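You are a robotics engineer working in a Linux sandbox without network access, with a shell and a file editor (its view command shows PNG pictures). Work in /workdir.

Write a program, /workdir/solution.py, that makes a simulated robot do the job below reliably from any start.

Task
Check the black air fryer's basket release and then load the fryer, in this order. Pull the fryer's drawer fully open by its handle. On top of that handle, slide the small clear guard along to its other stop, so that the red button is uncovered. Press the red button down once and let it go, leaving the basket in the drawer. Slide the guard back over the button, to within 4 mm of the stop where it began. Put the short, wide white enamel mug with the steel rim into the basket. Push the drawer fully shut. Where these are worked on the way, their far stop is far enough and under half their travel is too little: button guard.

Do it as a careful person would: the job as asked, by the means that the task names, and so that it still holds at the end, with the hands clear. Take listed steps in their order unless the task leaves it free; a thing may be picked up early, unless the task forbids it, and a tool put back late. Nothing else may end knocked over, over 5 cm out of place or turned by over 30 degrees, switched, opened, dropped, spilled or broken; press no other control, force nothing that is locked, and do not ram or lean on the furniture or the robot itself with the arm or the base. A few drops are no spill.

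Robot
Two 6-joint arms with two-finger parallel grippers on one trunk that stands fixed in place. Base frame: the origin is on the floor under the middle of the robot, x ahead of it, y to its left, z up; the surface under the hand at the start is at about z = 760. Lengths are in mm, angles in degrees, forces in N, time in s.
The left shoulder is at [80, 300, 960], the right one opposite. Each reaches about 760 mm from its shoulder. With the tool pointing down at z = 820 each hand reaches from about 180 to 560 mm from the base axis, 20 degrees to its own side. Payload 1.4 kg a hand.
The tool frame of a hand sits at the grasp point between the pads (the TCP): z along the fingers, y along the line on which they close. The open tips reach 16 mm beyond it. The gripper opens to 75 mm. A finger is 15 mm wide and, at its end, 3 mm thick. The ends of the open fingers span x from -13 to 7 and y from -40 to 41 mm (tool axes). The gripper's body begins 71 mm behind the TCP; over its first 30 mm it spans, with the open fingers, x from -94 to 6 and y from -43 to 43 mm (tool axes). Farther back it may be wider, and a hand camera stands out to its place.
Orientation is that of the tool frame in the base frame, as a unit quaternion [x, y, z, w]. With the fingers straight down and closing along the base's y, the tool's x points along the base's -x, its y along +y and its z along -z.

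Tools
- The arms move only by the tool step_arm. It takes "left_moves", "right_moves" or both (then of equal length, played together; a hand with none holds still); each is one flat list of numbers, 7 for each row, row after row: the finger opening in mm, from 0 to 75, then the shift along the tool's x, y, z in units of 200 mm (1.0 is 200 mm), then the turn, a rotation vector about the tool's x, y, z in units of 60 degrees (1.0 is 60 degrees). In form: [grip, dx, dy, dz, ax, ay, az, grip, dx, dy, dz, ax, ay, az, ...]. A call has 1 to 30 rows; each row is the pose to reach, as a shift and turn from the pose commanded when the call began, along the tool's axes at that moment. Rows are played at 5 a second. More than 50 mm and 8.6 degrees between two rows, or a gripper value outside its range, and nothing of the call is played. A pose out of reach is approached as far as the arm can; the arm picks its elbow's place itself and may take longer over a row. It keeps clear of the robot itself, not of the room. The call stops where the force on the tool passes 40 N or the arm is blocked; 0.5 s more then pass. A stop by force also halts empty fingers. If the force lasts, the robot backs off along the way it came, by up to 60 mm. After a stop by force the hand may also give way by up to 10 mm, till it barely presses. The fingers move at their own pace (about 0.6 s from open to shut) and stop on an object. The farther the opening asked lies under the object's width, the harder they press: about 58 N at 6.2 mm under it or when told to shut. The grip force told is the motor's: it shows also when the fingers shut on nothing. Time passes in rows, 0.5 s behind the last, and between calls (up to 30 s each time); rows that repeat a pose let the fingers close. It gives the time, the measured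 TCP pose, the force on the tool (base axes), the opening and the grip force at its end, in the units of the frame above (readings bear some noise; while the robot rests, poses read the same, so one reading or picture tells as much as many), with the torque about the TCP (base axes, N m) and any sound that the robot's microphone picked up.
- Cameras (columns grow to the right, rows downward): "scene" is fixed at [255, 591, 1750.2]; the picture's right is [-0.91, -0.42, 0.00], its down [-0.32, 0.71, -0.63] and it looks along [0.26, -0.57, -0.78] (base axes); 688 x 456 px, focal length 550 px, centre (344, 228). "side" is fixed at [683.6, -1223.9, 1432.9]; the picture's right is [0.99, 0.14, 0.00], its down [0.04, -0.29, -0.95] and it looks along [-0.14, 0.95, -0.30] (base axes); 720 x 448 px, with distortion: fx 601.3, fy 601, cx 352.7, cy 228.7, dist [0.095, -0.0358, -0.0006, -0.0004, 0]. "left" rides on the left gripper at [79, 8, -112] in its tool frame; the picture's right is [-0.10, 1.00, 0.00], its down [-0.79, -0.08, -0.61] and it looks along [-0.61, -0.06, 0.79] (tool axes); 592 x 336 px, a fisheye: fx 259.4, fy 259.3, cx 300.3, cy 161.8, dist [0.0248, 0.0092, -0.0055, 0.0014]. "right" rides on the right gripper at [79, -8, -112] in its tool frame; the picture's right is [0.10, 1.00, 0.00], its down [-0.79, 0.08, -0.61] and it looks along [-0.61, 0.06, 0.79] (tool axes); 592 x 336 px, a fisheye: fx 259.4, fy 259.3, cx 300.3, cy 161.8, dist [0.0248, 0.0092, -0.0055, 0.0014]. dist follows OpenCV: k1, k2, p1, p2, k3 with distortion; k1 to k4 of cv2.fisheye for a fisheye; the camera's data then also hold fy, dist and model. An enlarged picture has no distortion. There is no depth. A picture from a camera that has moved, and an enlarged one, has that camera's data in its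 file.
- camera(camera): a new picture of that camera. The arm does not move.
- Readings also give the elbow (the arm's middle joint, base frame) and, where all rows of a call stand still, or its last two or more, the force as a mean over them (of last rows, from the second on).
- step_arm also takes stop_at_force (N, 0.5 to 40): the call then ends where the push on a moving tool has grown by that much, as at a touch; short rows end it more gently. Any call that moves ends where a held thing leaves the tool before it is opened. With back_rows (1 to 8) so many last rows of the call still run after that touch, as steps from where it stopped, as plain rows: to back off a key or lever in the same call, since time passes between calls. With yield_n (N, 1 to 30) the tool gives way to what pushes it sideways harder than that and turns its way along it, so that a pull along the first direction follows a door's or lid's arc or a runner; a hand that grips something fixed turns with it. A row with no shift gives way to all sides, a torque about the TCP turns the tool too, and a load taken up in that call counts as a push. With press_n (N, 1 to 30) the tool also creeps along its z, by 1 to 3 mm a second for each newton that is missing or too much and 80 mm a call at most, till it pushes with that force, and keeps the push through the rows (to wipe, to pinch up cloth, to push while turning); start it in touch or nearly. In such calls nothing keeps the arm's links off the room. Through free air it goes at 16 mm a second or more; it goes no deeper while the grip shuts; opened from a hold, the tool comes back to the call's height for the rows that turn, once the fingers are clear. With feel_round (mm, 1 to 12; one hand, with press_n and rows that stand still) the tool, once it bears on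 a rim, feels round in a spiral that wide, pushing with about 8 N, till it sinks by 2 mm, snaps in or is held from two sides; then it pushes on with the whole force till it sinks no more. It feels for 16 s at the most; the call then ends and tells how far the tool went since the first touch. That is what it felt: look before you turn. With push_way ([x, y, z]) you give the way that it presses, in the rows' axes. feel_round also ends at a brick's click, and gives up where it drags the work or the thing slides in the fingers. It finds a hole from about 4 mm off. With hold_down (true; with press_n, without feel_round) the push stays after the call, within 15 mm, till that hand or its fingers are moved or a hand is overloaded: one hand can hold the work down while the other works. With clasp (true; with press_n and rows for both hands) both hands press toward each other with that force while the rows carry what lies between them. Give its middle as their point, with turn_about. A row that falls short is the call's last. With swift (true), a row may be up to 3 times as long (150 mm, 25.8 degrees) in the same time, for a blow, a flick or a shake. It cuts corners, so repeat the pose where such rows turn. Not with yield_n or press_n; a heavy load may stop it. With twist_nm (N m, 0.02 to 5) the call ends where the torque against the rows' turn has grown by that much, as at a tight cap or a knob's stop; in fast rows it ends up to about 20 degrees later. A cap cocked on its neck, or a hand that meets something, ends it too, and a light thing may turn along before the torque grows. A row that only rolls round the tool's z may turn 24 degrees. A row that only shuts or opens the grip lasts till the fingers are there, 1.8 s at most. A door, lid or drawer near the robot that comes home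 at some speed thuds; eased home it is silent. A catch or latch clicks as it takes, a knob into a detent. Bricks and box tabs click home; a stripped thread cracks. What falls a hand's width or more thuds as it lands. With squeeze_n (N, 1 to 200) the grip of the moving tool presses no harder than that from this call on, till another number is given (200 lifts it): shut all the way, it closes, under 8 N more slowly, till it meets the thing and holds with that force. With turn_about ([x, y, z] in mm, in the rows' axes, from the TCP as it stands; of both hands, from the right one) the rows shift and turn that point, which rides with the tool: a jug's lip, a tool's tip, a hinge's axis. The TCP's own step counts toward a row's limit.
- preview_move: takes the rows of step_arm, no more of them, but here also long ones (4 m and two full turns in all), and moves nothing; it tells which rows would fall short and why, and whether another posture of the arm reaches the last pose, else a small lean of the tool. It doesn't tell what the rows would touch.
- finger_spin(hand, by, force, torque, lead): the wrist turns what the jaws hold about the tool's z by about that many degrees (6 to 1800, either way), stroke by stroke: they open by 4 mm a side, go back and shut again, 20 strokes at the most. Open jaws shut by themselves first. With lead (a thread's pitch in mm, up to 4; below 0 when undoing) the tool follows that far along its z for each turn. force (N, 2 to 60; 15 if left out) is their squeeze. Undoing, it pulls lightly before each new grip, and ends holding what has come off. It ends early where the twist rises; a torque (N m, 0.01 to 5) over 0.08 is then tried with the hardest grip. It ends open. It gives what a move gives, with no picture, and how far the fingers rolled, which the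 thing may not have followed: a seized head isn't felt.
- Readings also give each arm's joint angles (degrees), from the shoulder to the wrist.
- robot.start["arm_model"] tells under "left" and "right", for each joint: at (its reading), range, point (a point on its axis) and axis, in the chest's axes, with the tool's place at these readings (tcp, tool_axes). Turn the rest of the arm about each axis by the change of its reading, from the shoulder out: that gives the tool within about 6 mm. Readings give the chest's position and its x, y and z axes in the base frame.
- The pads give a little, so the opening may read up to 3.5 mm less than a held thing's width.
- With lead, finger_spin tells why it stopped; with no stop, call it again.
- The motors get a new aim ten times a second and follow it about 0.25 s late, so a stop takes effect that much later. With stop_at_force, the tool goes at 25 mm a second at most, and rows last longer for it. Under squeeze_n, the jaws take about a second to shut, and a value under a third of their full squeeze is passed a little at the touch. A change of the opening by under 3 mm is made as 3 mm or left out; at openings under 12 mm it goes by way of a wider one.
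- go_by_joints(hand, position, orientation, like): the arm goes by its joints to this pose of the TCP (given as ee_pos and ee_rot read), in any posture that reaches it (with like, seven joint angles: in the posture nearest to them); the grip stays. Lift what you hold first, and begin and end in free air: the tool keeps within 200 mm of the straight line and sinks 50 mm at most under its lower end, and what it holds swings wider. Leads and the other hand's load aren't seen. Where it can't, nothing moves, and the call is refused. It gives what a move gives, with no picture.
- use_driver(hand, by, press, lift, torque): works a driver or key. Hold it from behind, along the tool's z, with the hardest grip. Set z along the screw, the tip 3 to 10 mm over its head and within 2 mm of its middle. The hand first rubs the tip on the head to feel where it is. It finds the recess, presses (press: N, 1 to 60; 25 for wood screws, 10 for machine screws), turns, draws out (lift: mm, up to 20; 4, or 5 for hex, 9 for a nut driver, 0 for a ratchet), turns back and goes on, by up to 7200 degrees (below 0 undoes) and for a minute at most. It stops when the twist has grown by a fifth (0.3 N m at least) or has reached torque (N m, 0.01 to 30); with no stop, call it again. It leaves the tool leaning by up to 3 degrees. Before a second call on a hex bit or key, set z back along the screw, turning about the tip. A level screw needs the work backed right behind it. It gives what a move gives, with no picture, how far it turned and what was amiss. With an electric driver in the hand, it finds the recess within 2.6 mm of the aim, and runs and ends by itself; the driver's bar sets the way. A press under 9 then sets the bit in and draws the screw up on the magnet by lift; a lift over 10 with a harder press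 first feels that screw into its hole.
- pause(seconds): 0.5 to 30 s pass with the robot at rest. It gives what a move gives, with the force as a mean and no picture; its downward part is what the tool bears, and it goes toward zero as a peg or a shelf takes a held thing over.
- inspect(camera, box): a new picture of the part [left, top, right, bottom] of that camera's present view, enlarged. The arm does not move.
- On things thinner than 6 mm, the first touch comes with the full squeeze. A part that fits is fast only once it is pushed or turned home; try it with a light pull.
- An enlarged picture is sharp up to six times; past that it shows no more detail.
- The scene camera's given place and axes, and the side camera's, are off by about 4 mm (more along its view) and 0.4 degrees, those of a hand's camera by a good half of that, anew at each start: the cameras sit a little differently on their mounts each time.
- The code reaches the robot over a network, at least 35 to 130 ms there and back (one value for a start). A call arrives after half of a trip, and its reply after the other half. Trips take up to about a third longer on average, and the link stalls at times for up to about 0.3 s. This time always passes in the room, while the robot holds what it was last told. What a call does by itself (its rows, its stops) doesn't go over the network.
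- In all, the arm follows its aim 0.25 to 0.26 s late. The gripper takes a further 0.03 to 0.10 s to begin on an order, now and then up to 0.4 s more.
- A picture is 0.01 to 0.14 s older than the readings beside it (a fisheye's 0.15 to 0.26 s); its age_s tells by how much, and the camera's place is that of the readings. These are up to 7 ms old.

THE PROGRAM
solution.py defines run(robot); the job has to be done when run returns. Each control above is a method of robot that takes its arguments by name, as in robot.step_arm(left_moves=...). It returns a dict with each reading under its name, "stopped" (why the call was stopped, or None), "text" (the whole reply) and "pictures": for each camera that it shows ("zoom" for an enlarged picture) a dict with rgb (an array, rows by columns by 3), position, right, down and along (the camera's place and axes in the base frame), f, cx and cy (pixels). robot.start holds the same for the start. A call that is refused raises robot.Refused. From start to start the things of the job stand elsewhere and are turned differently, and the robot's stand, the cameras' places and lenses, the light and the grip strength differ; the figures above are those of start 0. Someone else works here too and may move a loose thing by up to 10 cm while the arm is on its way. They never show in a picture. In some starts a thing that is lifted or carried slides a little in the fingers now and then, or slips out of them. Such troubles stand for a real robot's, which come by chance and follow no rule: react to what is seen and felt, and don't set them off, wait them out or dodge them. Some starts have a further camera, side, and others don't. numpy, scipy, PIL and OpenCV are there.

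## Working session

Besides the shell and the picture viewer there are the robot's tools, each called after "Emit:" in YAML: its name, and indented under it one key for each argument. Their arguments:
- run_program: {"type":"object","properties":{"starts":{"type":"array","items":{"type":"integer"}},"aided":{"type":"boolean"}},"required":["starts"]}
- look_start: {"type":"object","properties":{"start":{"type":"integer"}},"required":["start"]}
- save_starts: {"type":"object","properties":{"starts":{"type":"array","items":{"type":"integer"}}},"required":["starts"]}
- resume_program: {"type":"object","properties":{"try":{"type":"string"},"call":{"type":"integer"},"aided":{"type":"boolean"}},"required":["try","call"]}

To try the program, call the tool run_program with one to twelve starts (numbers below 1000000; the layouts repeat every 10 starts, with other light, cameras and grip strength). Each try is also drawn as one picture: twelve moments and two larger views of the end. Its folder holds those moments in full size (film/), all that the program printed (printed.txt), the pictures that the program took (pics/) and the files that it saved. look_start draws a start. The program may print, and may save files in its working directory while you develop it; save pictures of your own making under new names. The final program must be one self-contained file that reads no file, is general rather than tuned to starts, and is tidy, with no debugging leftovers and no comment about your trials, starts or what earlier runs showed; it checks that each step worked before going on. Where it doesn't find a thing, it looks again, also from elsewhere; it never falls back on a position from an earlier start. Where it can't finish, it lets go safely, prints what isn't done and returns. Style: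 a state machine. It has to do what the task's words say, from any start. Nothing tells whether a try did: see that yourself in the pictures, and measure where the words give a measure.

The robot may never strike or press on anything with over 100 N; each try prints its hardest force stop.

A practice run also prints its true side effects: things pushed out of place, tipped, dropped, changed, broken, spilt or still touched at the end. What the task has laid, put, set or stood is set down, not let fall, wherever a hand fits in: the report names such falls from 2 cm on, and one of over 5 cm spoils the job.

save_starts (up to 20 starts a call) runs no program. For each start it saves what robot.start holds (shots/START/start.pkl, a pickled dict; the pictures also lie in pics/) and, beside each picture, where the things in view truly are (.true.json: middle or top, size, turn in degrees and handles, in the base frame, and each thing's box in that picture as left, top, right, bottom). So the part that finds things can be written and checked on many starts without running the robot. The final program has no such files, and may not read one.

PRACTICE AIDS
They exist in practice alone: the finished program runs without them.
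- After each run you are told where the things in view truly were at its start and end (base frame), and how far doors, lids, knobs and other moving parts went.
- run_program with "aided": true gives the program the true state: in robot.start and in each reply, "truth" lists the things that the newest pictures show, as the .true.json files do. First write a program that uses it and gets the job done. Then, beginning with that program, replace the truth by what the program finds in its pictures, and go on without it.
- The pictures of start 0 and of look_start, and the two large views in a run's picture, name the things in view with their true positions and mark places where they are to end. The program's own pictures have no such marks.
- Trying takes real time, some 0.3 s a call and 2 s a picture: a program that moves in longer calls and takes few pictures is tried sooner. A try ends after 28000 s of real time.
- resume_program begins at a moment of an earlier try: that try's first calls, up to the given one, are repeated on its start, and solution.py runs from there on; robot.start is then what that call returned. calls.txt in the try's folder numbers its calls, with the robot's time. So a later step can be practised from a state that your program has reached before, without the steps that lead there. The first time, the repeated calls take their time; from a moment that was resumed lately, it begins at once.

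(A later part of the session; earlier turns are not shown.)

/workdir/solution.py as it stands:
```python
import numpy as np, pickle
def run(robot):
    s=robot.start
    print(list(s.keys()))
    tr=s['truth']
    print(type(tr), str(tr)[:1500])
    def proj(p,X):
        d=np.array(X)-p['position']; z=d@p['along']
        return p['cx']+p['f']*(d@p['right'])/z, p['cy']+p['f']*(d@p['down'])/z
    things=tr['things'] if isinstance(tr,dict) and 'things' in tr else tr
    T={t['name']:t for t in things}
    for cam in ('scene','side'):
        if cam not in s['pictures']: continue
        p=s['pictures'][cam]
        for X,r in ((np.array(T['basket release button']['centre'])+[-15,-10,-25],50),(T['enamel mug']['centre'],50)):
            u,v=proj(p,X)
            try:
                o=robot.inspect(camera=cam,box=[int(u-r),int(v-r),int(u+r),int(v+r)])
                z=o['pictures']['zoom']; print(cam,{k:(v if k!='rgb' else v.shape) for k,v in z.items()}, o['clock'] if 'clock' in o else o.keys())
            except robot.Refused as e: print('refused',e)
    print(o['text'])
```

Emit:
run_program:
  starts: [0,3,10]
  aided: true

```text
start 0: the program ran to its end; ended at 1 s after 4 calls; force stops 0; side effects: none; picture: runs/002_start0/film.png
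truly, at the start (base frame, mm): air fryer drawer middle [696.0, 115.0, 864.0], slid to 0.0 (shut 0.0, open 235.0); button guard middle [628.0, 68.0, 956.0], slid to 0.0 (shut 0.0, open 22.0); basket release button middle [629.0, 69.0, 950.0], slid to -0.0 (shut 0.0, open 5.0); enamel mug middle [286.0, -230.0, 799.0], turned -27.0 degrees; butcher paper sheet middle [590.0, -416.0, 760.0], its own corners [[572.0, -267.0, 760.0], [470.0, -506.0, 761.0], [609.0, -565.0, 761.0], [710.0, -326.0, 760.0]], 100% lying open; tape dispenser middle [634.0, 388.0, 801.0], turned 43.0 degrees; narrow heat tape roll middle [645.0, 403.0, 824.0], turned 43.0 degrees; tape drum middle [647.0, 400.0, 825.0], turned to -0.0 degrees (shut 0.0, open 360.0); tumbler lid middle [592.0, -112.0, 768.0], turned -70.0 degrees; oven glove middle [342.0, 571.0, 774.0], turned -86.0 degrees; seam tape middle [725.0, -235.0, 806.0], turned -55.0 degrees; steel tumbler middle [739.0, -181.0, 802.0], turned -63.0 degrees; tumbler transfer paper middle [745.0, -183.0, 806.0], its own corners [[684.0, -233.0, 838.0], [700.0, -251.0, 806.0], [831.0, -178.0, 812.0], [813.0, -156.0, 839.0]], 30% lying open; air fryer timer dial middle [683.0, 106.0, 1045.0], turned to 0.0 degrees (shut 0.0, open 300.0); fryer basket middle [760.0, 160.0, 866.0], turned -145.0 degrees; green silicone wrap hook bar middle [775.0, -316.0, 764.0], turned 95.0 degrees
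truly, at the end (base frame, mm): air fryer drawer middle [696.0, 115.0, 864.0], slid to 0.0 (shut 0.0, open 235.0); button guard middle [628.0, 68.0, 956.0], slid to 0.0 (shut 0.0, open 22.0); basket release button middle [629.0, 69.0, 950.0], slid to -0.0 (shut 0.0, open 5.0); enamel mug middle [286.0, -230.0, 799.0], turned -27.0 degrees; butcher paper sheet middle [590.0, -416.0, 760.0], its own corners [[572.0, -267.0, 760.0], [470.0, -506.0, 761.0], [609.0, -565.0, 761.0], [710.0, -326.0, 760.0]], 100% lying open; tape dispenser middle [634.0, 388.0, 801.0], turned 43.0 degrees; narrow heat tape roll middle [645.0, 403.0, 824.0], turned 43.0 degrees; tape drum middle [647.0, 400.0, 825.0], turned to -0.0 degrees (shut 0.0, open 360.0); tumbler lid middle [592.0, -112.0, 768.0], turned -70.0 degrees; oven glove middle [342.0, 571.0, 774.0], turned -86.0 degrees; seam tape middle [725.0, -235.0, 806.0], turned -55.0 degrees; steel tumbler middle [739.0, -181.0, 802.0], turned -63.0 degrees; tumbler transfer paper middle [745.0, -183.0, 806.0], its own corners [[684.0, -233.0, 838.0], [700.0, -251.0, 806.0], [831.0, -178.0, 812.0], [813.0, -156.0, 839.0]], 30% lying open; air fryer timer dial middle [683.0, 106.0, 1045.0], turned to 0.0 degrees (shut 0.0, open 300.0); fryer basket middle [760.0, 160.0, 866.0], turned -145.0 degrees; green silicone wrap hook bar middle [775.0, -316.0, 764.0], turned 95.0 degrees
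truly, parts that move: air fryer drawer slides from 0 (shut) to 235 (open) mm: 0 at the start, 0 to 0 on the way, 0 at the end; button guard slides from 0 (shut) to 22 (open) mm: 0 at the start, 0 to 0 on the way, 0 at the end; basket release button slides from 0 (shut) to 5 (open) mm: -0 at the start, -0 to -0 on the way, -0 at the end; tape drum turns from 0 (shut) to 360 (open) degrees: -0 at the start, -0 to -0 on the way, -0 at the end; air fryer timer dial turns from 0 (shut) to 300 (open) degrees: 0 at the start, 0 to 0 on the way, 0 at the end
, -1.0], 'now': -0.0, 'shut_open': [0.0, 5.0]}, {'name': 'enamel mug', 'centre': [286.0, -230.0, 799.0], 'size': [112.0, 83.0, 78.0], 'yaw': -27.0, 'tilt': 0, 'foot_top_z': [760.0, 838.0]}, {'name': 'butcher paper sheet', 'centre': [590.0, -416.0, 760.0], 'corners': [[710.0, -326.0, 760.0], [572.0, -267.0, 760.0], [470.0, -506.0, 761.0], [609.0, -565.0, 761.0]], 'top_z': 761.0, 'own_corners': [[572.0, -267.0, 760.0], [470.0, -506.0, 761.0], [609.0, -565.0, 761.0], [710.0, -326.0, 760.0]], 'lies_open': 1.0}, {'name': 'tape dispenser', 'centre': [634.0, 388.0, 801.0], 'size': [150.0, 54.0, 82.0], 'yaw': 43.0, 'tilt': 0, 'foot_top_z': [760.0, 842.0]}, {'name': 'narrow heat tape roll', 'centre': [645.0, 403.0, 824.0], 'size': [92.0, 92.0, 12.0], 'yaw': 43.0, 'tilt': 92, 'foot_top_z': [777.0, 870.0]}, {'name': 'tape drum', 'centre': [647.0, 400.0, 825.0], 'moves': 'turns', 'axis': [-0.68, 0.73, 0.0], 'pivot': [648.0, 400.0, 825.0], 'now': -0.0, 'shut_open': [0.0, 360.0]}, {'name': 'tumble
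scene {'position': array([ 255. ,  591. , 1750.2]), 'right': array([-0.9086, -0.4176,  0.    ]), 'down': array([-0.3249,  0.7069, -0.6283]), 'along': array([ 0.2624, -0.5709, -0.778 ]), 'f': 2508.7, 'cx': 599.4, 'cy': 168.7, 'age_s': 0.107, 'rgb': (456, 688, 3)} dict_keys(['stopped', 'text', '4.56 times; it has an f, cx and cy of its own', 'truth', 'pictures'])
scene {'position': array([ 255. ,  591. , 1750.2]), 'right': array([-0.9086, -0.4176,  0.    ]), 'down': array([-0.3249,  0.7069, -0.6283]), 'along': array([ 0.2624, -0.5709, -0.778 ]), 'f': 2508.7, 'cx': -303.5, 'cy': 214.3, 'age_s': 0.124, 'rgb': (456, 688, 3)} dict_keys(['stopped', 'text', '4.56 times; it has an f, cx and cy of its own', 'truth', 'pictures'])
side {'position': array([  683.6, -1223.9,  1432.9]), 'right': array([0.9898, 0.1428, 0.    ]), 'down': array([ 0.0424, -0.2937, -0.955 ]), 'along': array([-0.1364,  0.9452, -0.2967]), 'f': 2708.4, 'cx': 138.4, 'cy': 21.1, 'age_s': 0.131, 'rgb': (450, 720, 3)} dict_keys(['stopped', 'text', '4.50 times; it has an f, cx and cy of its own', 'truth', 'pictures'])
side {'position': array([  683.6, -1223.9,  1432.9]), 'right': array([0.9898, 0.1428, 0.    ]), 'down': array([ 0.0424, -0.2937, -0.955 ]), 'along': array([-0.1364,  0.9452, -0.2967]), 'f': 2735.1, 'cx': 939.0, 'cy': -451.9, 'age_s': 0.128, 'rgb': (450, 720, 3)} dict_keys(['stopped', 'text', '4.55 times; it has an f, cx and cy of its own', 'truth', 'pictures'])
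4.55 times; it has an f, cx and cy of its own

start 3: the program ran to its end; ended at 0 s after 4 calls; force stops 0; side effects: none; picture: runs/002_start3/film.png
truly, at the start (base frame, mm): air fryer drawer middle [646.0, 165.0, 864.0], slid to 0.0 (shut 0.0, open 235.0); button guard middle [578.0, 118.0, 956.0], slid to 0.0 (shut 0.0, open 22.0); basket release button middle [579.0, 119.0, 950.0], slid to -0.0 (shut 0.0, open 5.0); enamel mug middle [331.0, -221.0, 799.0], turned 35.0 degrees; butcher paper sheet middle [540.0, -366.0, 760.0], its own corners [[522.0, -217.0, 760.0], [420.0, -456.0, 761.0], [559.0, -515.0, 761.0], [660.0, -276.0, 760.0]], 100% lying open; tape dispenser middle [584.0, 438.0, 801.0], turned 43.0 degrees; tape drum middle [597.0, 450.0, 825.0], turned to -0.0 degrees (shut 0.0, open 360.0); narrow heat tape roll middle [595.0, 453.0, 824.0], turned 43.0 degrees; tumbler lid middle [542.0, -62.0, 768.0], turned -70.0 degrees; seam tape middle [675.0, -185.0, 806.0], turned -55.0 degrees; air fryer timer dial middle [633.0, 156.0, 1045.0], turned to 0.0 degrees (shut 0.0, open 300.0); fryer basket middle [710.0, 210.0, 866.0], turned -145.0 degrees; steel tumbler middle [689.0, -131.0, 802.0], turned -63.0 degrees; air fryer middle [713.0, 212.0, 912.0], turned -145.0 degrees; tumbler transfer paper middle [695.0, -133.0, 806.0], its own corners [[634.0, -183.0, 838.0], [650.0, -201.0, 806.0], [781.0, -128.0, 812.0], [763.0, -106.0, 839.0]], 30% lying open; green silicone wrap hook bar middle [725.0, -266.0, 764.0], turned 95.0 degrees
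truly, at the end (base frame, mm): air fryer drawer middle [646.0, 165.0, 864.0], slid to 0.0 (shut 0.0, open 235.0); button guard middle [578.0, 118.0, 956.0], slid to 0.0 (shut 0.0, open 22.0); basket release button middle [579.0, 119.0, 950.0], slid to -0.0 (shut 0.0, open 5.0); enamel mug middle [331.0, -221.0, 799.0], turned 35.0 degrees; butcher paper sheet middle [540.0, -366.0, 760.0], its own corners [[522.0, -217.0, 760.0], [420.0, -456.0, 761.0], [559.0, -515.0, 761.0], [660.0, -276.0, 760.0]], 100% lying open; tape dispenser middle [584.0, 438.0, 801.0], turned 43.0 degrees; tape drum middle [597.0, 450.0, 825.0], turned to -0.0 degrees (shut 0.0, open 360.0); narrow heat tape roll middle [595.0, 453.0, 824.0], turned 43.0 degrees; tumbler lid middle [542.0, -62.0, 768.0], turned -70.0 degrees; seam tape middle [675.0, -185.0, 806.0], turned -55.0 degrees; air fryer timer dial middle [633.0, 156.0, 1045.0], turned to 0.0 degrees (shut 0.0, open 300.0); fryer basket middle [710.0, 210.0, 866.0], turned -145.0 degrees; steel tumbler middle [689.0, -131.0, 802.0], turned -63.0 degrees; air fryer middle [713.0, 212.0, 912.0], turned -145.0 degrees; tumbler transfer paper middle [695.0, -133.0, 806.0], its own corners [[634.0, -183.0, 838.0], [650.0, -201.0, 806.0], [781.0, -128.0, 812.0], [763.0, -106.0, 839.0]], 30% lying open; green silicone wrap hook bar middle [725.0, -266.0, 764.0], turned 95.0 degrees
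truly, parts that move: air fryer drawer slides from 0 (shut) to 235 (open) mm: 0 at the start, 0 to 0 on the way, 0 at the end; button guard slides from 0 (shut) to 22 (open) mm: 0 at the start, 0 to 0 on the way, 0 at the end; basket release button slides from 0 (shut) to 5 (open) mm: -0 at the start, -0 to -0 on the way, -0 at the end; tape drum turns from 0 (shut) to 360 (open) degrees: -0 at the start, -0 to -0 on the way, -0 at the end; air fryer timer dial turns from 0 (shut) to 300 (open) degrees: 0 at the start, 0 to 0 on the way, 0 at the end
.0, 0.0, -1.0], 'now': -0.0, 'shut_open': [0.0, 5.0]}, {'name': 'enamel mug', 'centre': [331.0, -221.0, 799.0], 'size': [112.0, 83.0, 78.0], 'yaw': 35.0, 'tilt': 0, 'foot_top_z': [760.0, 838.0]}, {'name': 'butcher paper sheet', 'centre': [540.0, -366.0, 760.0], 'corners': [[660.0, -276.0, 760.0], [522.0, -217.0, 760.0], [420.0, -456.0, 761.0], [559.0, -515.0, 761.0]], 'top_z': 761.0, 'own_corners': [[522.0, -217.0, 760.0], [420.0, -456.0, 761.0], [559.0, -515.0, 761.0], [660.0, -276.0, 760.0]], 'lies_open': 1.0}, {'name': 'tape dispenser', 'centre': [584.0, 438.0, 801.0], 'size': [150.0, 54.0, 82.0], 'yaw': 43.0, 'tilt': 0, 'foot_top_z': [760.0, 842.0]}, {'name': 'tape drum', 'centre': [597.0, 450.0, 825.0], 'moves': 'turns', 'axis': [-0.68, 0.73, 0.0], 'pivot': [598.0, 450.0, 825.0], 'now': -0.0, 'shut_open': [0.0, 360.0]}, {'name': 'narrow heat tape roll', 'centre': [595.0, 453.0, 824.0], 'size': [92.0, 92.0, 12.0], 'yaw': 43.0, 'tilt': 92, 'foot_top_z': [777.0, 870.0]}, {'name': 'tum
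scene {'position': array([ 656.9,  503.5, 1814.6]), 'right': array([-0.9319,  0.3626,  0.    ]), 'down': array([ 0.3209,  0.8246, -0.4659]), 'along': array([-0.169 , -0.4342, -0.8848]), 'f': 2679.8, 'cx': 503.6, 'cy': 68.4, 'age_s': 0.047, 'rgb': (456, 688, 3)} dict_keys(['stopped', 'text', '4.56 times; it has an f, cx and cy of its own', 'truth', 'pictures'])
scene {'position': array([ 656.9,  503.5, 1814.6]), 'right': array([-0.9319,  0.3626,  0.    ]), 'down': array([ 0.3209,  0.8246, -0.4659]), 'along': array([-0.169 , -0.4342, -0.8848]), 'f': 2679.8, 'cx': 257.4, 'cy': 715.9, 'age_s': 0.02, 'rgb': (456, 688, 3)} dict_keys(['stopped', 'text', '4.56 times; it has an f, cx and cy of its own', 'truth', 'pictures'])
side {'position': array([  453.9, -1174.9,  1460.5]), 'right': array([ 0.999, -0.044,  0.   ]), 'down': array([-0.0148, -0.3363, -0.9416]), 'along': array([ 0.0414,  0.9407, -0.3367]), 'f': 2708.4, 'cx': 259.8, 'cy': 88.5, 'age_s': 0.031, 'rgb': (450, 720, 3)} dict_keys(['stopped', 'text', '4.50 times; it has an f, cx and cy of its own', 'truth', 'pictures'])
side {'position': array([  453.9, -1174.9,  1460.5]), 'right': array([ 0.999, -0.044,  0.   ]), 'down': array([-0.0148, -0.3363, -0.9416]), 'along': array([ 0.0414,  0.9407, -0.3367]), 'f': 2744.2, 'cx': 765.8, 'cy': -513.5, 'age_s': 0.048, 'rgb': (450, 720, 3)} dict_keys(['stopped', 'text', '4.56 times; it has an f, cx and cy of its own', 'truth', 'pictures'])
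4.56 times; it has an f, cx and cy of its own

start 10: the program ran to its end; ended at 1 s after 4 calls; force stops 0; side effects: none; picture: runs/002_start10/film.png
truly, at the start (base frame, mm): air fryer drawer middle [696.0, 115.0, 864.0], slid to 0.0 (shut 0.0, open 235.0); button guard middle [628.0, 68.0, 956.0], slid to 0.0 (shut 0.0, open 22.0); basket release button middle [629.0, 69.0, 950.0], slid to -0.0 (shut 0.0, open 5.0); enamel mug middle [286.0, -230.0, 799.0], turned -27.0 degrees; butcher paper sheet middle [590.0, -416.0, 760.0], its own corners [[572.0, -267.0, 760.0], [470.0, -506.0, 761.0], [609.0, -565.0, 761.0], [710.0, -326.0, 760.0]], 100% lying open; tape dispenser middle [634.0, 388.0, 801.0], turned 43.0 degrees; narrow heat tape roll middle [645.0, 403.0, 824.0], turned 43.0 degrees; tape drum middle [647.0, 400.0, 825.0], turned to -0.0 degrees (shut 0.0, open 360.0); tumbler lid middle [592.0, -112.0, 768.0], turned -70.0 degrees; oven glove middle [342.0, 571.0, 774.0], turned -86.0 degrees; seam tape middle [725.0, -235.0, 806.0], turned -55.0 degrees; steel tumbler middle [739.0, -181.0, 802.0], turned -63.0 degrees; tumbler transfer paper middle [745.0, -183.0, 806.0], its own corners [[684.0, -233.0, 838.0], [700.0, -251.0, 806.0], [831.0, -178.0, 812.0], [813.0, -156.0, 839.0]], 30% lying open; air fryer timer dial middle [683.0, 106.0, 1045.0], turned to 0.0 degrees (shut 0.0, open 300.0); fryer basket middle [760.0, 160.0, 866.0], turned -145.0 degrees; green silicone wrap hook bar middle [775.0, -316.0, 764.0], turned 95.0 degrees
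truly, at the end (base frame, mm): air fryer drawer middle [696.0, 115.0, 864.0], slid to 0.0 (shut 0.0, open 235.0); button guard middle [628.0, 68.0, 956.0], slid to 0.0 (shut 0.0, open 22.0); basket release button middle [629.0, 69.0, 950.0], slid to -0.0 (shut 0.0, open 5.0); enamel mug middle [286.0, -230.0, 799.0], turned -27.0 degrees; butcher paper sheet middle [590.0, -416.0, 760.0], its own corners [[572.0, -267.0, 760.0], [470.0, -506.0, 761.0], [609.0, -565.0, 761.0], [710.0, -326.0, 760.0]], 100% lying open; tape dispenser middle [634.0, 388.0, 801.0], turned 43.0 degrees; narrow heat tape roll middle [645.0, 403.0, 824.0], turned 43.0 degrees; tape drum middle [647.0, 400.0, 825.0], turned to -0.0 degrees (shut 0.0, open 360.0); tumbler lid middle [592.0, -112.0, 768.0], turned -70.0 degrees; oven glove middle [342.0, 571.0, 774.0], turned -86.0 degrees; seam tape middle [725.0, -235.0, 806.0], turned -55.0 degrees; steel tumbler middle [739.0, -181.0, 802.0], turned -63.0 degrees; tumbler transfer paper middle [745.0, -183.0, 806.0], its own corners [[684.0, -233.0, 838.0], [700.0, -251.0, 806.0], [831.0, -178.0, 812.0], [813.0, -156.0, 839.0]], 30% lying open; air fryer timer dial middle [683.0, 106.0, 1045.0], turned to 0.0 degrees (shut 0.0, open 300.0); fryer basket middle [760.0, 160.0, 866.0], turned -145.0 degrees; green silicone wrap hook bar middle [775.0, -316.0, 764.0], turned 95.0 degrees
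truly, parts that move: air fryer drawer slides from 0 (shut) to 235 (open) mm: 0 at the start, 0 to 0 on the way, 0 at the end; button guard slides from 0 (shut) to 22 (open) mm: 0 at the start, 0 to 0 on the way, 0 at the end; basket release button slides from 0 (shut) to 5 (open) mm: -0 at the start, -0 to -0 on the way, -0 at the end; tape drum turns from 0 (shut) to 360 (open) degrees: -0 at the start, -0 to -0 on the way, -0 at the end; air fryer timer dial turns from 0 (shut) to 300 (open) degrees: 0 at the start, 0 to 0 on the way, 0 at the end
 235.0]}, {'name': 'button guard', 'centre': [628.0, 68.0, 956.0], 'handles': [[621.0, 62.0, 959.0]], 'moves': 'slides', 'axis': [-0.82, -0.57, 0.0], 'now': 0.0, 'shut_open': [0.0, 22.0]}, {'name': 'basket release button', 'centre': [629.0, 69.0, 950.0], 'handles': [[629.0, 69.0, 955.0]], 'moves': 'slides', 'axis': [0.0, 0.0, -1.0], 'now': -0.0, 'shut_open': [0.0, 5.0]}, {'name': 'enamel mug', 'centre': [286.0, -230.0, 799.0], 'size': [112.0, 83.0, 78.0], 'yaw': -27.0, 'tilt': 0, 'foot_top_z': [760.0, 838.0]}, {'name': 'butcher paper sheet', 'centre': [590.0, -416.0, 760.0], 'corners': [[710.0, -326.0, 760.0], [572.0, -267.0, 760.0], [470.0, -506.0, 761.0], [609.0, -565.0, 761.0]], 'top_z': 761.0, 'own_corners': [[572.0, -267.0, 760.0], [470.0, -506.0, 761.0], [609.0, -565.0, 761.0], [710.0, -326.0, 760.0]], 'lies_open': 1.0}, {'name': 'tape dispenser', 'centre': [634.0, 388.0, 801.0], 'size': [150.0, 54.0, 82.0], 'yaw': 43.0, 'tilt': 0, 'foot_top_z': [760.0, 842.0]}, {'name': 'narrow heat tape roll', 'centre': [645.0, 403.0, 824.0], 'size': [92.0, 92.0, 12.0], 'yaw': 43.0, 'tilt': 92, 'foot_top_z': [777.0, 870.0]}, {'name': 'tape drum', 'centre': [647.0, 400.0, 825.0], 'moves': 'turns', 'axis': [-0.68, 0.73, 0.0], 'pivot':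 [648.0, 400.0, 825.0], 'now': -0.0, 'shut_open': [0.0, 360.0]}, {'name': 'tumble
scene {'position': array([ 844.2, -717.1, 1587.2]), 'right': array([0.905 , 0.4255, 0.    ]), 'down': array([ 0.2269, -0.4825, -0.846 ]), 'along': array([-0.36  ,  0.7656, -0.5332]), 'f': 2716.5, 'cx': 24.8, 'cy': -123.1, 'age_s': 0.055, 'rgb': (456, 688, 3)} dict_keys(['stopped', 'text', '4.56 times; it has an f, cx and cy of its own', 'truth', 'pictures'])
refused 460 is not a number from 0 to 456
side {'position': array([  659.3, -1639.3,  1439.9]), 'right': array([0.996 , 0.0896, 0.    ]), 'down': array([ 0.0205, -0.2281, -0.9734]), 'along': array([-0.0872,  0.9695, -0.2291]), 'f': 2708.4, 'cx': 196.8, 'cy': 52.6, 'age_s': 0.048, 'rgb': (450, 720, 3)} dict_keys(['stopped', 'text', '4.50 times; it has an f, cx and cy of its own', 'truth', 'pictures'])
side {'position': array([  659.3, -1639.3,  1439.9]), 'right': array([0.996 , 0.0896, 0.    ]), 'down': array([ 0.0205, -0.2281, -0.9734]), 'along': array([-0.0872,  0.9695, -0.2291]), 'f': 2726.2, 'cx': 790.9, 'cy': -290.2, 'age_s': 0.055, 'rgb': (450, 720, 3)} dict_keys(['stopped', 'text', '4.53 times; it has an f, cx and cy of its own', 'truth', 'pictures'])
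4.53 times; it has an f, cx and cy of its own
```

```bash
cd /workdir; ls runs/002_start0 runs/002_start0/pics; cat runs/002_start0/calls.txt; python3 -c "
import cv2,numpy as np,glob
fs=[]
for r in ('0','3','10'):
    z=sorted(glob.glob(f'runs/002_start{r}/pics/*zoom*.png')); print(z); fs.append(z)
sel=[fs[0][0],fs[0][2],fs[1][0],fs[1][1],fs[2][0],fs[1][3]]
ims=[cv2.imread(f)[:450,:688] for f in sel]
cv2.imwrite('v/a.png',np.vstack([np.hstack(ims[j:j+2]) for j in (0,2,4)]))
"
```

```text
runs/002_start0:
calls.txt
film
film.png
pics
printed.txt
solution.py

runs/002_start0/pics:
000_left.json
000_left.png
000_right.json
000_right.png
000_scene.json
000_scene.png
000_side.json
000_side.png
001_zoom.json
001_zoom.png
002_zoom.json
002_zoom.png
003_zoom.json
003_zoom.png
004_zoom.json
004_zoom.png
1 0.1 s inspect
2 0.3 s inspect
3 0.4 s inspect
4 0.6 s inspect
['runs/002_start0/pics/001_zoom.png', 'runs/002_start0/pics/002_zoom.png', 'runs/002_start0/pics/003_zoom.png', 'runs/002_start0/pics/004_zoom.png']
['runs/002_start3/pics/001_zoom.png', 'runs/002_start3/pics/002_zoom.png', 'runs/002_start3/pics/003_zoom.png', 'runs/002_start3/pics/004_zoom.png']
['runs/002_start10/pics/001_zoom.png', 'runs/002_start10/pics/002_zoom.png', 'runs/002_start10/pics/003_zoom.png']
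```

View /workdir/v/a.png

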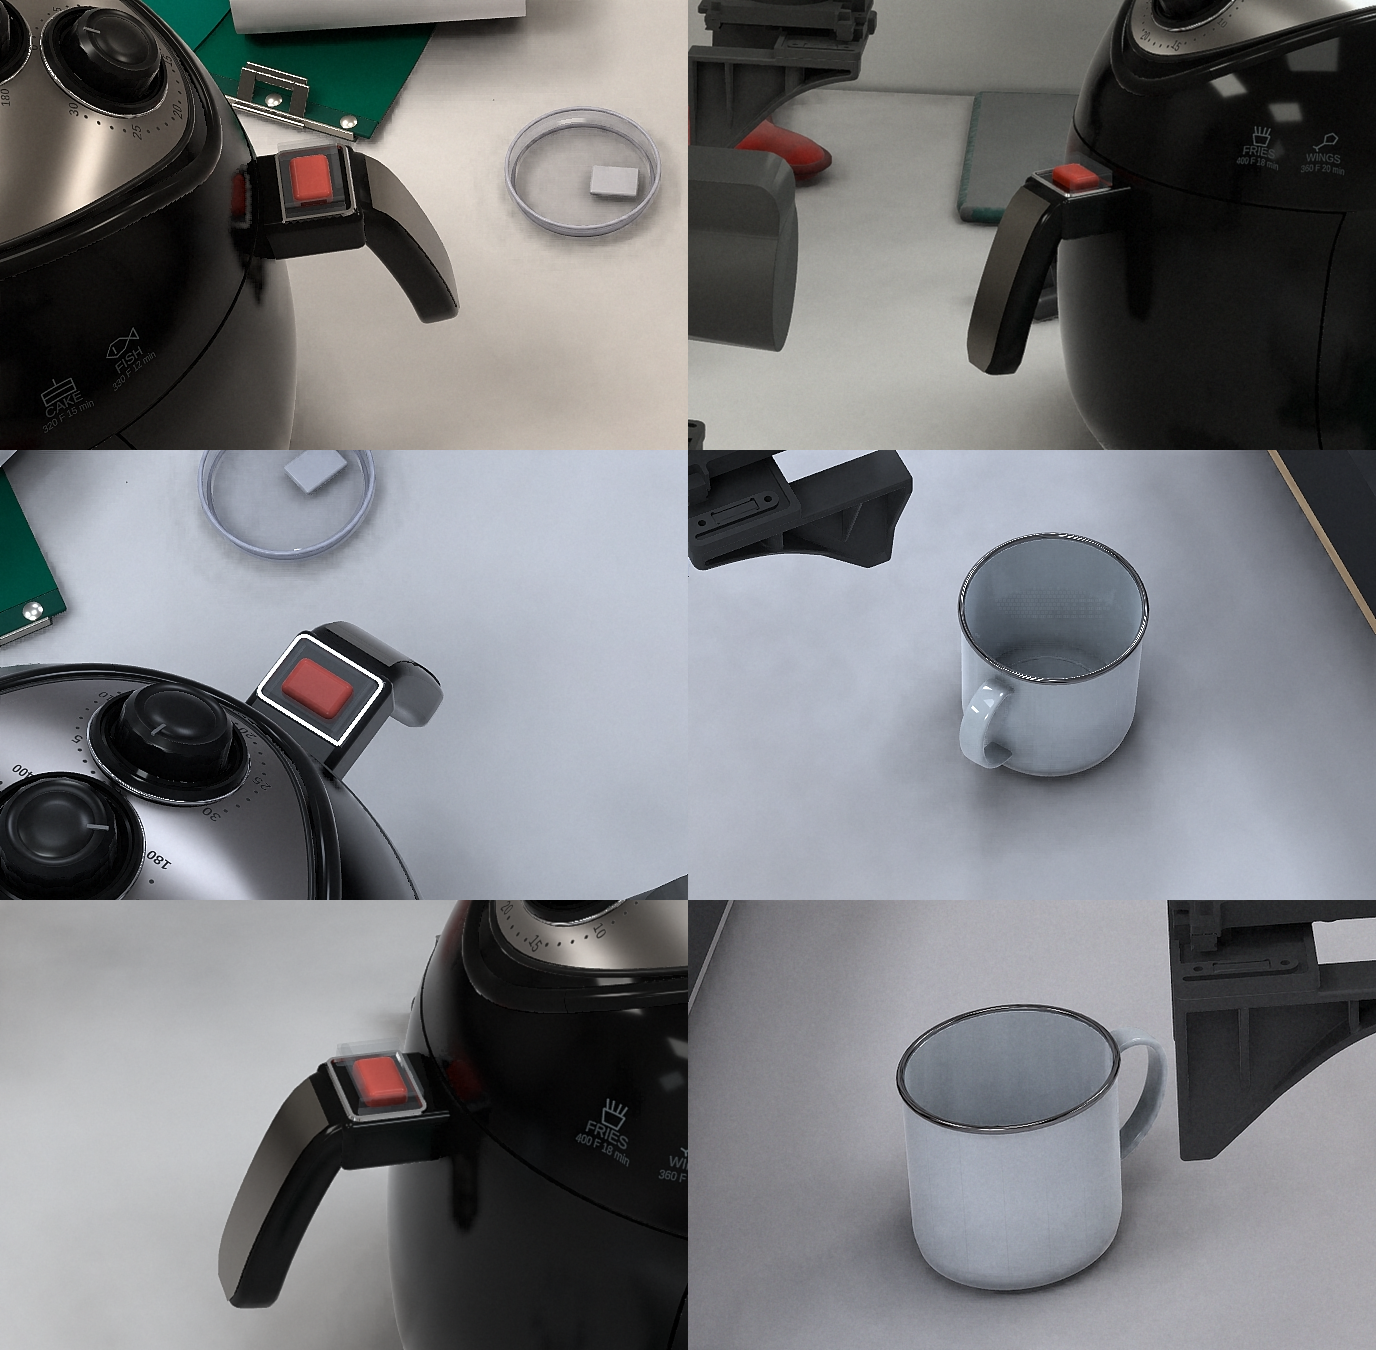

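```bash
cd /workdir; cat > kin.py <<'EOF'
import numpy as np
from scipy.spatial.transform import Rotation as Rot
from scipy.optimize import least_squares
def unit(v):
    v=np.asarray(v,float); return v/np.linalg.norm(v)
def rot(axis,deg): return Rot.from_rotvec(unit(axis)*np.radians(deg)).as_matrix()
IDX=[0,1,3,4,5,6]
class Kin:
    def __init__(s,start,hand):
        m=start['arm_model'][hand]
        s.at=np.array(m['at'])[IDX]; s.rng=np.array(m['range'])[IDX]
        s.pt=np.array(m['point'])[IDX]+[0,0,960]; s.ax=np.array(m['axis'])[IDX]
        s.tcp=np.array(m['tcp'])+[0,0,960]; s.R0=Rot.from_matrix(np.array(m['tool_axes']).T).as_matrix()
    def fk(s,q,pts=False):
        R=np.eye(3); t=np.zeros(3); P=[]
        for i in range(6):
            P.append(R@s.pt[i]+t)
            r=rot(s.ax[i],q[i]-s.at[i]); t=t+R@(s.pt[i]-r@s.pt[i]); R=R@r
        if pts: return R@s.tcp+t,R@s.R0,np.array(P)
        return R@s.tcp+t,R@s.R0
    def ik(s,p,R,q0=None):
        def f(q):
            a,b=s.fk(q); return np.r_[a-p,200*Rot.from_matrix(b.T@R).as_rotvec()]
        q0=s.at if q0 is None else q0
        r=least_squares(f,np.clip(q0,s.rng[:,0]+.1,s.rng[:,1]-.1),bounds=(s.rng[:,0],s.rng[:,1]))
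        return r.x,np.linalg.norm(r.fun)
def tool(yaw,pitch,roll=0):
    # pitch 0: straight down; >0 fingers lean forward (along yaw)
    D=np.diag([-1.,1,-1])
    return rot([0,0,1],yaw)@rot([0,1,0],-pitch)@D@rot([0,0,1],roll)
EOF
python3 -c "
from kin import *
import pickle
s=pickle.load(open('shots/0/start.pkl','rb'))
K=Kin(s,'right');L=Kin(s,'left')
u=np.array([np.cos(np.radians(35)),np.sin(np.radians(35)),0])
np.set_printoptions(precision=0,suppress=True)
for b in ([629,169,955],[579,69,955]):
  for name,p in (('handle shut',np.array(b)-37*u-[0,0,50]),('handle open',np.array(b)-272*u-[0,0,50]),('button open',np.array(b)-235*u),('basket',np.array(b)-75*u-[0,0,90]),('over basket',np.array(b)-75*u+[0,0,70])):
    print(b,name,p)
    for pit in (0,15,30,45,60,75,90):
        q,e=K.ik(p,tool(35,pit)); 
        print('   ',pit,q,'%.0f'%e)
"

```

```text
[629, 169, 955] handle shut [599. 148. 905.]
    0 [39. 74. 14. 60. 90.  5.] 149
    15 [40. 74. 14. 53. 91.  4.] 109
    30 [40. 75. 14. 46. 92.  4.] 69
    45 [40. 76. 14. 39. 94.  4.] 30
    60 [41. 67. 37. 16. 95.  3.] 0
    75 [ 41.  58.  66. -19.  96.   2.] 0
    90 [ 41.  61.  76. -47.  96.  -0.] 0
[629, 169, 955] handle open [406.  13. 905.]
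    0 [41. 62. 28. 88. 90.  7.] 8
    15 [42. 42. 64. 59. 92.  7.] 0
    30 [43. 27. 90. 33. 94.  7.] 0
    45 [ 44.  18. 111.   7.  96.   6.] 0
    60 [ 45.  14. 128. -21.  98.   5.] 0
    75 [ 45.  17. 140. -52. 100.   3.] 0
    90 [ 46.  30. 146. -86. 101.  -0.] 0
[629, 169, 955] button open [436.  34. 955.]
    0 [41. 60. 23. 88. 90.  6.] 43
    15 [42. 63. 14. 88. 92.  6.] 4
    30 [42. 35. 67. 48. 94.  6.] 0
    45 [43. 22. 93. 20. 96.  6.] 0
    60 [ 44.  15. 113.  -7.  98.   4.] 0
    75 [ 44.  14. 127. -37.  99.   2.] 0
    90 [ 45.  22. 136. -68. 100.  -0.] 0
[629, 169, 955] basket [568. 126. 865.]
    0 [40. 76. 14. 64. 90.  5.] 119
    15 [40. 77. 14. 57. 91.  5.] 79
    30 [40. 77. 14. 51. 93.  4.] 39
    45 [41. 75. 20. 40. 94.  4.] 0
    60 [41. 56. 67. -3. 95.  3.] 0
    75 [ 41.  55.  84. -33.  96.   2.] 0
    90 [ 42.  60.  90. -60.  97.  -0.] 0
[629, 169, 955] over basket [ 568.  126. 1025.]
    0 [40. 62. 14. 70. 90.  5.] 155
    15 [40. 62. 14. 64. 91.  5.] 115
    30 [40. 62. 14. 58. 93.  4.] 75
    45 [41. 63. 14. 51. 94.  4.] 35
    60 [41. 54. 33. 33. 95.  3.] 0
    75 [41. 41. 70. -6. 96.  2.] 0
    90 [ 42.  40.  86. -36.  97.  -0.] 0
[579, 69, 955] handle shut [549.  48. 905.]
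    0 [35. 71. 14. 76. 90.  0.] 88
    15 [35. 71. 14. 70. 90.  0.] 48
    30 [35. 71. 14. 64. 90.  0.] 7
    45 [36. 46. 65. 23. 90.  0.] 0
    60 [36. 38. 90. -8. 90.  0.] 0
    75 [ 36.  38. 105. -38.  91.   0.] 0
    90 [ 36.  44. 111. -66.  91.  -0.] 0
[579, 69, 955] handle open [356. -87. 905.]
    0 [36. 32. 81. 67. 90.  1.] 0
    15 [ 36.  18. 100.  47.  90.   1.] 0
    30 [ 36.   6. 118.  26.  90.   1.] 0
    45 [ 36.  -4. 135.   4.  91.   1.] 0
    60 [ 36.  -8. 151. -23.  91.   1.] 0
    75 [ 36.  -2. 164. -57.  91.   0.] 0
    90 [ 36.  12. 169. -88.  91.   0.] 15
[579, 69, 955] button open [386. -66. 955.]
    0 [36. 42. 53. 85. 90.  1.] 0
    15 [36. 25. 80. 61. 90.  1.] 0
    30 [ 36.  11. 101.  38.  90.   1.] 0
    45 [ 36.   0. 119.  16.  91.   1.] 0
    60 [ 36.  -7. 136.  -9.  91.   0.] 0
    75 [ 36.  -7. 151. -39.  91.   0.] 0
    90 [ 36.   5. 161. -76.  91.  -0.] 0
[579, 69, 955] basket [518.  26. 865.]
    0 [35. 74. 14. 79. 90.  0.] 57
    15 [35. 74. 14. 74. 90.  0.] 17
    30 [36. 52. 57. 40. 90.  0.] 0
    45 [36. 40. 86.  9. 90.  0.] 0
    60 [ 36.  36. 105. -21.  91.   0.] 0
    75 [ 36.  38. 117. -50.  91.   0.] 0
    90 [ 36.  48. 121. -79.  91.  -0.] 0
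[579, 69, 955] over basket [ 518.   26. 1025.]
    0 [35. 58. 14. 86. 90.  0.] 99
    15 [35. 58. 14. 81. 90.  0.] 59
    30 [36. 57. 14. 75. 90.  0.] 19
    45 [36. 36. 55. 43. 90.  0.] 0
    60 [36. 23. 85. 12. 91.  0.] 0
    75 [ 36.  18. 104. -18.  91.   0.] 0
    90 [ 36.  20. 117. -47.  91.  -0.] 0
```

```bash
cd /workdir; cat > devlib.py <<'EOF'
import pickle, cv2
LOG=[]
def keep(tag,o):
    d={k:v for k,v in o.items() if k!='pictures'}
    d['pictures']={c:dict(p) for c,p in o.get('pictures',{}).items()}
    LOG.append((tag,d))
def dump():
    pickle.dump(LOG,open('log.pkl','wb'))
class Arm:
    def __init__(s,robot,hand):
        s.r=robot; s.h=hand; s.read(robot.start); s.cp=s.p.copy(); s.cR=s.R.copy(); s.grip=75.
    def read(s,o):
        h=s.h; s.o=o
        s.p=np.array(o[h+'_ee_pos'],float); s.R=Rot.from_quat(o[h+'_ee_rot']).as_matrix()
        s.F=np.array(o[h+'_ft_force']); s.w=o[h+'_width']; s.q=np.array(o[h+'_joint angles'])[IDX]
    def go(s,p=None,R=None,grip=None,step=35,astep=7,hold=0,tag='',**kw):
        p=s.cp if p is None else np.array(p,float); R=s.cR if R is None else R
        if grip is not None: s.grip=grip
        d=s.cR.T@(p-s.cp); a=Rot.from_matrix(s.cR.T@R).as_rotvec(degrees=True)
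        n=max(1,int(np.ceil(max(np.linalg.norm(d)/step,np.linalg.norm(a)/astep))))
        n=min(n,30-hold)
        rows=[]
        for i in list(range(1,n+1))+[n]*hold: rows+=[s.grip,*(d*i/n/200),*(a*i/n/60)]
        o=s.r.step_arm(**{s.h+'_moves':[float(x) for x in rows]},**kw)
        s.read(o); keep(tag,o)
        err=s.p-p; ea=Rot.from_matrix(s.R@R.T).as_rotvec(degrees=True)
        print(tag,'t',o['clock'],'p',s.p,'err',err.round(1),ea.round(1),'F',s.F,'w',s.w,o['stopped'],list(o.get('pictures',{})))
        if o['stopped']: s.cp=s.p.copy(); s.cR=s.R.copy(); print(o['text'])
        else: s.cp=p.copy(); s.cR=R.copy()
        return o
def project(p,X):
    d=np.atleast_2d(X)-p['position']; x,y,z=d@p['right'],d@p['down'],d@p['along']
    if p.get('model')=='fisheye':
        r=np.hypot(x,y)+1e-9; t=np.arctan2(r,z); k=p['dist']; td=t*(1+k[0]*t**2+k[1]*t**4+k[2]*t**6+k[3]*t**8)
        a,b=x/r*td,y/r*td
    else:
        a,b=x/z,y/z
        if p.get('model')=='radial':
            k1,k2,p1,p2,k3=p['dist']; r2=a*a+b*b; g=1+k1*r2+k2*r2**2+k3*r2**3
            a,b=a*g+2*p1*a*b+p2*(r2+2*a*a), b*g+p1*(r2+2*b*b)+2*p2*a*b
    return np.c_[p['cx']+p['f']*a,p['cy']+p.get('fy',p['f'])*b]
def snap(robot,cam,X=None,r=50,tag=''):
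    o=robot.camera(camera=cam); keep(tag,o); p=o['pictures'][cam]
    if X is not None:
        u,v=project(p,X)[0]; H,W=p['rgb'].shape[:2]; rw=r*W/H
        u=np.clip(u,rw,W-rw); v=np.clip(v,r,H-r)
        o=robot.inspect(camera=cam,box=[int(u-rw),int(v-r),int(u+rw),int(v+r)]); keep(tag+'z',o)
    return o
def truth(o): return {t['name']:t for t in o['truth']} if isinstance(o['truth'],list) else {t['name']:t for t in o['truth']['things']}
EOF
cat > exp1.py <<'EOF'
def run(robot):
    np.set_printoptions(precision=1,suppress=True,linewidth=200)
    T=truth(robot.start); b=np.array(T['basket release button']['handles'][0])
    u=np.array([np.cos(np.radians(35)),np.sin(np.radians(35)),0]); z=np.array([0,0,1.]); v=np.cross(z,u)
    A=Arm(robot,'right')
    try:
        A.go(A.cp+[0,0,90],tool(0,20),tag='up'); print(A.o['text'])
        A.go(b-150*u+40*z,tool(35,35),tag='v1',hold=2); snap(robot,'right',b-20*u-30*z,60,'v1')
        A.go(b-60*u+50*z,tool(35,40),tag='v2',hold=2); snap(robot,'right',b,35,'v2')
        A.go(b-90*u-40*z,tool(35,60),tag='v3',hold=2); snap(robot,'right',b-20*u-30*z,80,'v3')
        A.go(b-37*u-50*z,tool(35,60),tag='at',hold=2,step=15); snap(robot,'right',b-20*u-30*z,100,'at')
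        snap(robot,'side',b-37*u-50*z,50,'ats')
        A.go(grip=0,tag='shut',hold=3); snap(robot,'right',None,100,'shut')
        for i in range(8):
            A.go(A.cp-32*u,step=8,tag=f'pull{i}')
            print(truth(snap(robot,'scene'))['air fryer drawer']['now'])
            if A.o['stopped']: break
        print(A.o['text'])
        A.go(grip=75,tag='open',hold=3)
        A.go(A.cp-40*u,tag='back')
        b=b-235*u
        A.go(b-60*u+40*z,tool(35,30),tag='g1',hold=2); snap(robot,'right',b,35,'g1')
        A.go(b+30*z,tool(35,15),tag='g2',hold=2); snap(robot,'right',b,35,'g2')
        A.go(b+30*z,tool(35,15,50),tag='g3',hold=2); snap(robot,'right',b,35,'g3')
        A.go(b+40*z,tool(35,15,90),tag='g4',hold=2); snap(robot,'right',b,35,'g4')
        A.go(b+90*z+50*u,tool(35,30,0),tag='g5',hold=2); snap(robot,'right',b+100*u-50*z,120,'g5')
        A.go(b-120*u+60*z,tool(35,15,0),tag='g6',hold=2)
        snap(robot,'side',b+80*u-50*z,90,'os'); snap(robot,'scene',b+80*u-50*z,110,'osc')
    finally: dump()
EOF
cat kin.py devlib.py exp1.py > solution.py
```

```text
(no output)
```

Emit:
run_program:
  starts: [3]
  aided: true

```text
start 3: the program ran to its end; ended at 39 s after 55 calls; force stops 0; side effects: none; picture: runs/003_start3/film.png
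truly, at the start (base frame, mm): air fryer drawer middle [646.0, 165.0, 864.0], slid to 0.0 (shut 0.0, open 235.0); button guard middle [578.0, 118.0, 956.0], slid to 0.0 (shut 0.0, open 22.0); basket release button middle [579.0, 119.0, 950.0], slid to -0.0 (shut 0.0, open 5.0); enamel mug middle [331.0, -221.0, 799.0], turned 35.0 degrees; butcher paper sheet middle [540.0, -366.0, 760.0], its own corners [[522.0, -217.0, 760.0], [420.0, -456.0, 761.0], [559.0, -515.0, 761.0], [660.0, -276.0, 760.0]], 100% lying open; tape dispenser middle [584.0, 438.0, 801.0], turned 43.0 degrees; tape drum middle [597.0, 450.0, 825.0], turned to -0.0 degrees (shut 0.0, open 360.0); narrow heat tape roll middle [595.0, 453.0, 824.0], turned 43.0 degrees; tumbler lid middle [542.0, -62.0, 768.0], turned -70.0 degrees; seam tape middle [675.0, -185.0, 806.0], turned -55.0 degrees; air fryer timer dial middle [633.0, 156.0, 1045.0], turned to 0.0 degrees (shut 0.0, open 300.0); fryer basket middle [710.0, 210.0, 866.0], turned -145.0 degrees; steel tumbler middle [689.0, -131.0, 802.0], turned -63.0 degrees; air fryer middle [713.0, 212.0, 912.0], turned -145.0 degrees; tumbler transfer paper middle [695.0, -133.0, 806.0], its own corners [[634.0, -183.0, 838.0], [650.0, -201.0, 806.0], [781.0, -128.0, 812.0], [763.0, -106.0, 839.0]], 30% lying open; green silicone wrap hook bar middle [725.0, -266.0, 764.0], turned 95.0 degrees
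truly, at the end (base frame, mm): air fryer drawer middle [646.0, 165.0, 864.0], slid to 0.0 (shut 0.0, open 235.0); button guard middle [578.0, 118.0, 956.0], slid to 0.0 (shut 0.0, open 22.0); basket release button middle [579.0, 119.0, 950.0], slid to -0.0 (shut 0.0, open 5.0); enamel mug middle [331.0, -221.0, 799.0], turned 35.0 degrees; tape dispenser middle [584.0, 438.0, 801.0], turned 43.0 degrees; tape drum middle [597.0, 450.0, 825.0], turned to -0.0 degrees (shut 0.0, open 360.0); narrow heat tape roll middle [595.0, 453.0, 824.0], turned 43.0 degrees; air fryer timer dial middle [633.0, 156.0, 1045.0], turned to 0.0 degrees (shut 0.0, open 300.0); air fryer middle [713.0, 212.0, 912.0], turned -145.0 degrees; air fryer temperature dial middle [677.0, 185.0, 1066.0], turned to 0.0 degrees (shut 0.0, open 240.0); oven glove middle [292.0, 621.0, 774.0], turned -86.0 degrees; tumbler lid middle [542.0, -62.0, 768.0], turned -70.0 degrees; pressing pad middle [605.0, 658.0, 766.0], turned -88.0 degrees
truly, parts that move: air fryer drawer slides from 0 (shut) to 235 (open) mm: 0 at the start, 0 to 0 on the way, 0 at the end; button guard slides from 0 (shut) to 22 (open) mm: 0 at the start, 0 to 0 on the way, 0 at the end; basket release button slides from 0 (shut) to 5 (open) mm: -0 at the start, -0 to -0 on the way, -0 at the end; tape drum turns from 0 (shut) to 360 (open) degrees: -0 at the start, -0 to -0 on the way, -0 at the end; air fryer timer dial turns from 0 (shut) to 300 (open) degrees: 0 at the start, 0 to 0 on the way, 0 at the end; air fryer temperature dial turns from 0 (shut) to 240 (open) degrees: 0 at the start, 0 to 0 on the way, 0 at the end; green silicone wrap hasp turns from 0 (shut) to -80 (open) degrees: 128 at the start, 128 to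 128 on the way, 128 at the end
ull0 t 12.4 p [501.6  64.6 895.4] err [-20.9 -14.8  -9.6] [-1.1  1.6  0. ] F [ 4.4  4.2 -1.3] w 0.0 None []
0.0
pull1 t 13.8 p [475.8  44.9 895.7] err [-20.5 -16.2  -9.3] [-1.3  1.6  0.1] F [ 6.3  5.7 -1.6] w 0.0 None []
0.0
pull2 t 15.2 p [449.9  27.3 896.6] err [-20.2 -15.4  -8.4] [-1.5  1.5  0. ] F [ 3.7  2.7 -1. ] w 0.0 None []
0.0
pull3 t 16.6 p [423.6   8.3 897.7] err [-20.2 -16.1  -7.3] [-1.4  1.4  0.2] F [ 4.   3.  -1.3] w 0.0 None []
0.0
pull4 t 18.0 p [398.1  -9.8 899.2] err [-19.5 -15.8  -5.8] [-1.4  1.4  0.1] F [ 4.   1.3 -1.6] w 0.0 None []
0.0
pull5 t 19.4 p [372.8 -27.2 901.7] err [-18.6 -14.9  -3.3] [-1.3  1.3 -0. ] F [ 3.2  1.3 -0.1] w 0.0 None []
0.0
pull6 t 20.8 p [345.9 -44.2 903.2] err [-19.3 -13.5  -1.8] [-1.   1.   0.2] F [ 2.9  2.4 -0.4] w 0.0 None []
0.0
pull7 t 22.2 p [321.5 -60.6 907.1] err [-17.5 -11.5   2.1] [-0.5  0.5  0. ] F [ 3.4  1.6 -1. ] w 0.0 None []
0.0
clock: 22.2
left_ee_pos: [396.7, 300.9, 885.4]
left_ee_rot: [0.004, 1.0, 0.006, 0.0]
left_ft_force: [0.0, 0.1, 0.1]
left_torque: [-0.01, -0.01, 0.01]
left_width: 74.9
left_gripper_force: 0.0
left_joint angles: [0.2, 26.7, 0.0, 93.3, 60.1, 90.7, -0.3]
left_elbow: [198.0, 299.2, 1196.0]
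right_ee_pos: [321.5, -60.6, 907.1]
right_ee_rot: [-0.262, 0.829, 0.148, 0.472]
right_ft_force: [3.4, 1.6, -1.0]
right_torque: [0.02, -0.06, 0.09]
right_width: 0.0
right_gripper_force: 39.9
right_joint angles: [46.3, -10.9, 0.0, 151.4, -19.4, 99.6, 5.6]
right_elbow: [38.9, -320.9, 1219.0]
right joints allow a turn about the tool's z of: [110.0, -130.0]
chest position: [0.0, -0.1, 959.9]
chest axes: [[1.0, 0.0, 0.0], [0.0, 1.0, 0.0], [0.0, 0.0, 1.0]]
open t 24.0 p [320.2 -62.2 905.3] err [-18.8 -13.1   0.3] [-0.8  1.   0.1] F [ 1.3  1.8 -0.8] w 74.9 None []
back t 24.9 p [288.9 -83.4 909. ] err [-17.3 -11.4   4. ] [-0.5  0.6  0. ] F [ 2.9  2.6 -0.5] w 74.9 None []
g1 t 26.9 p [317.  -65.5 996.4] err [-20.4 -15.3   1.4] [-0.8  0.6  0.1] F [-3.2 -2.  -1.8] w 74.9 None []
g2 t 28.5 p [365.2 -30.  987.2] err [-21.3 -14.2   2.2] [-0.8  0.5 -0.2] F [-4.7 -4.  -2.9] w 74.9 None []
g3 t 31.2 p [367.1 -29.1 980.6] err [-19.4 -13.3  -4.4] [-1.4  1.6  0.6] F [4.1 3.3 1. ] w 74.9 None []
g4 t 33.4 p [368.3 -28.7 991.6] err [-18.2 -12.9  -3.4] [-1.3  1.3  0.4] F [3.1 1.7 2.2] w 74.9 None []
g5 t 37.1 p [ 409.4   -2.8 1045.8] err [-18.1 -15.7   0.8] [-0.8  1.  -0.4] F [-3.3 -3.8 -2.7] w 74.9 None []
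g6 t 39.1 p [ 270.9  -95.8 1014. ] err [-17.3 -11.2  -1. ] [-0.9  0.7  0.2] F [3.  2.3 2.4] w 74.9 None []
```

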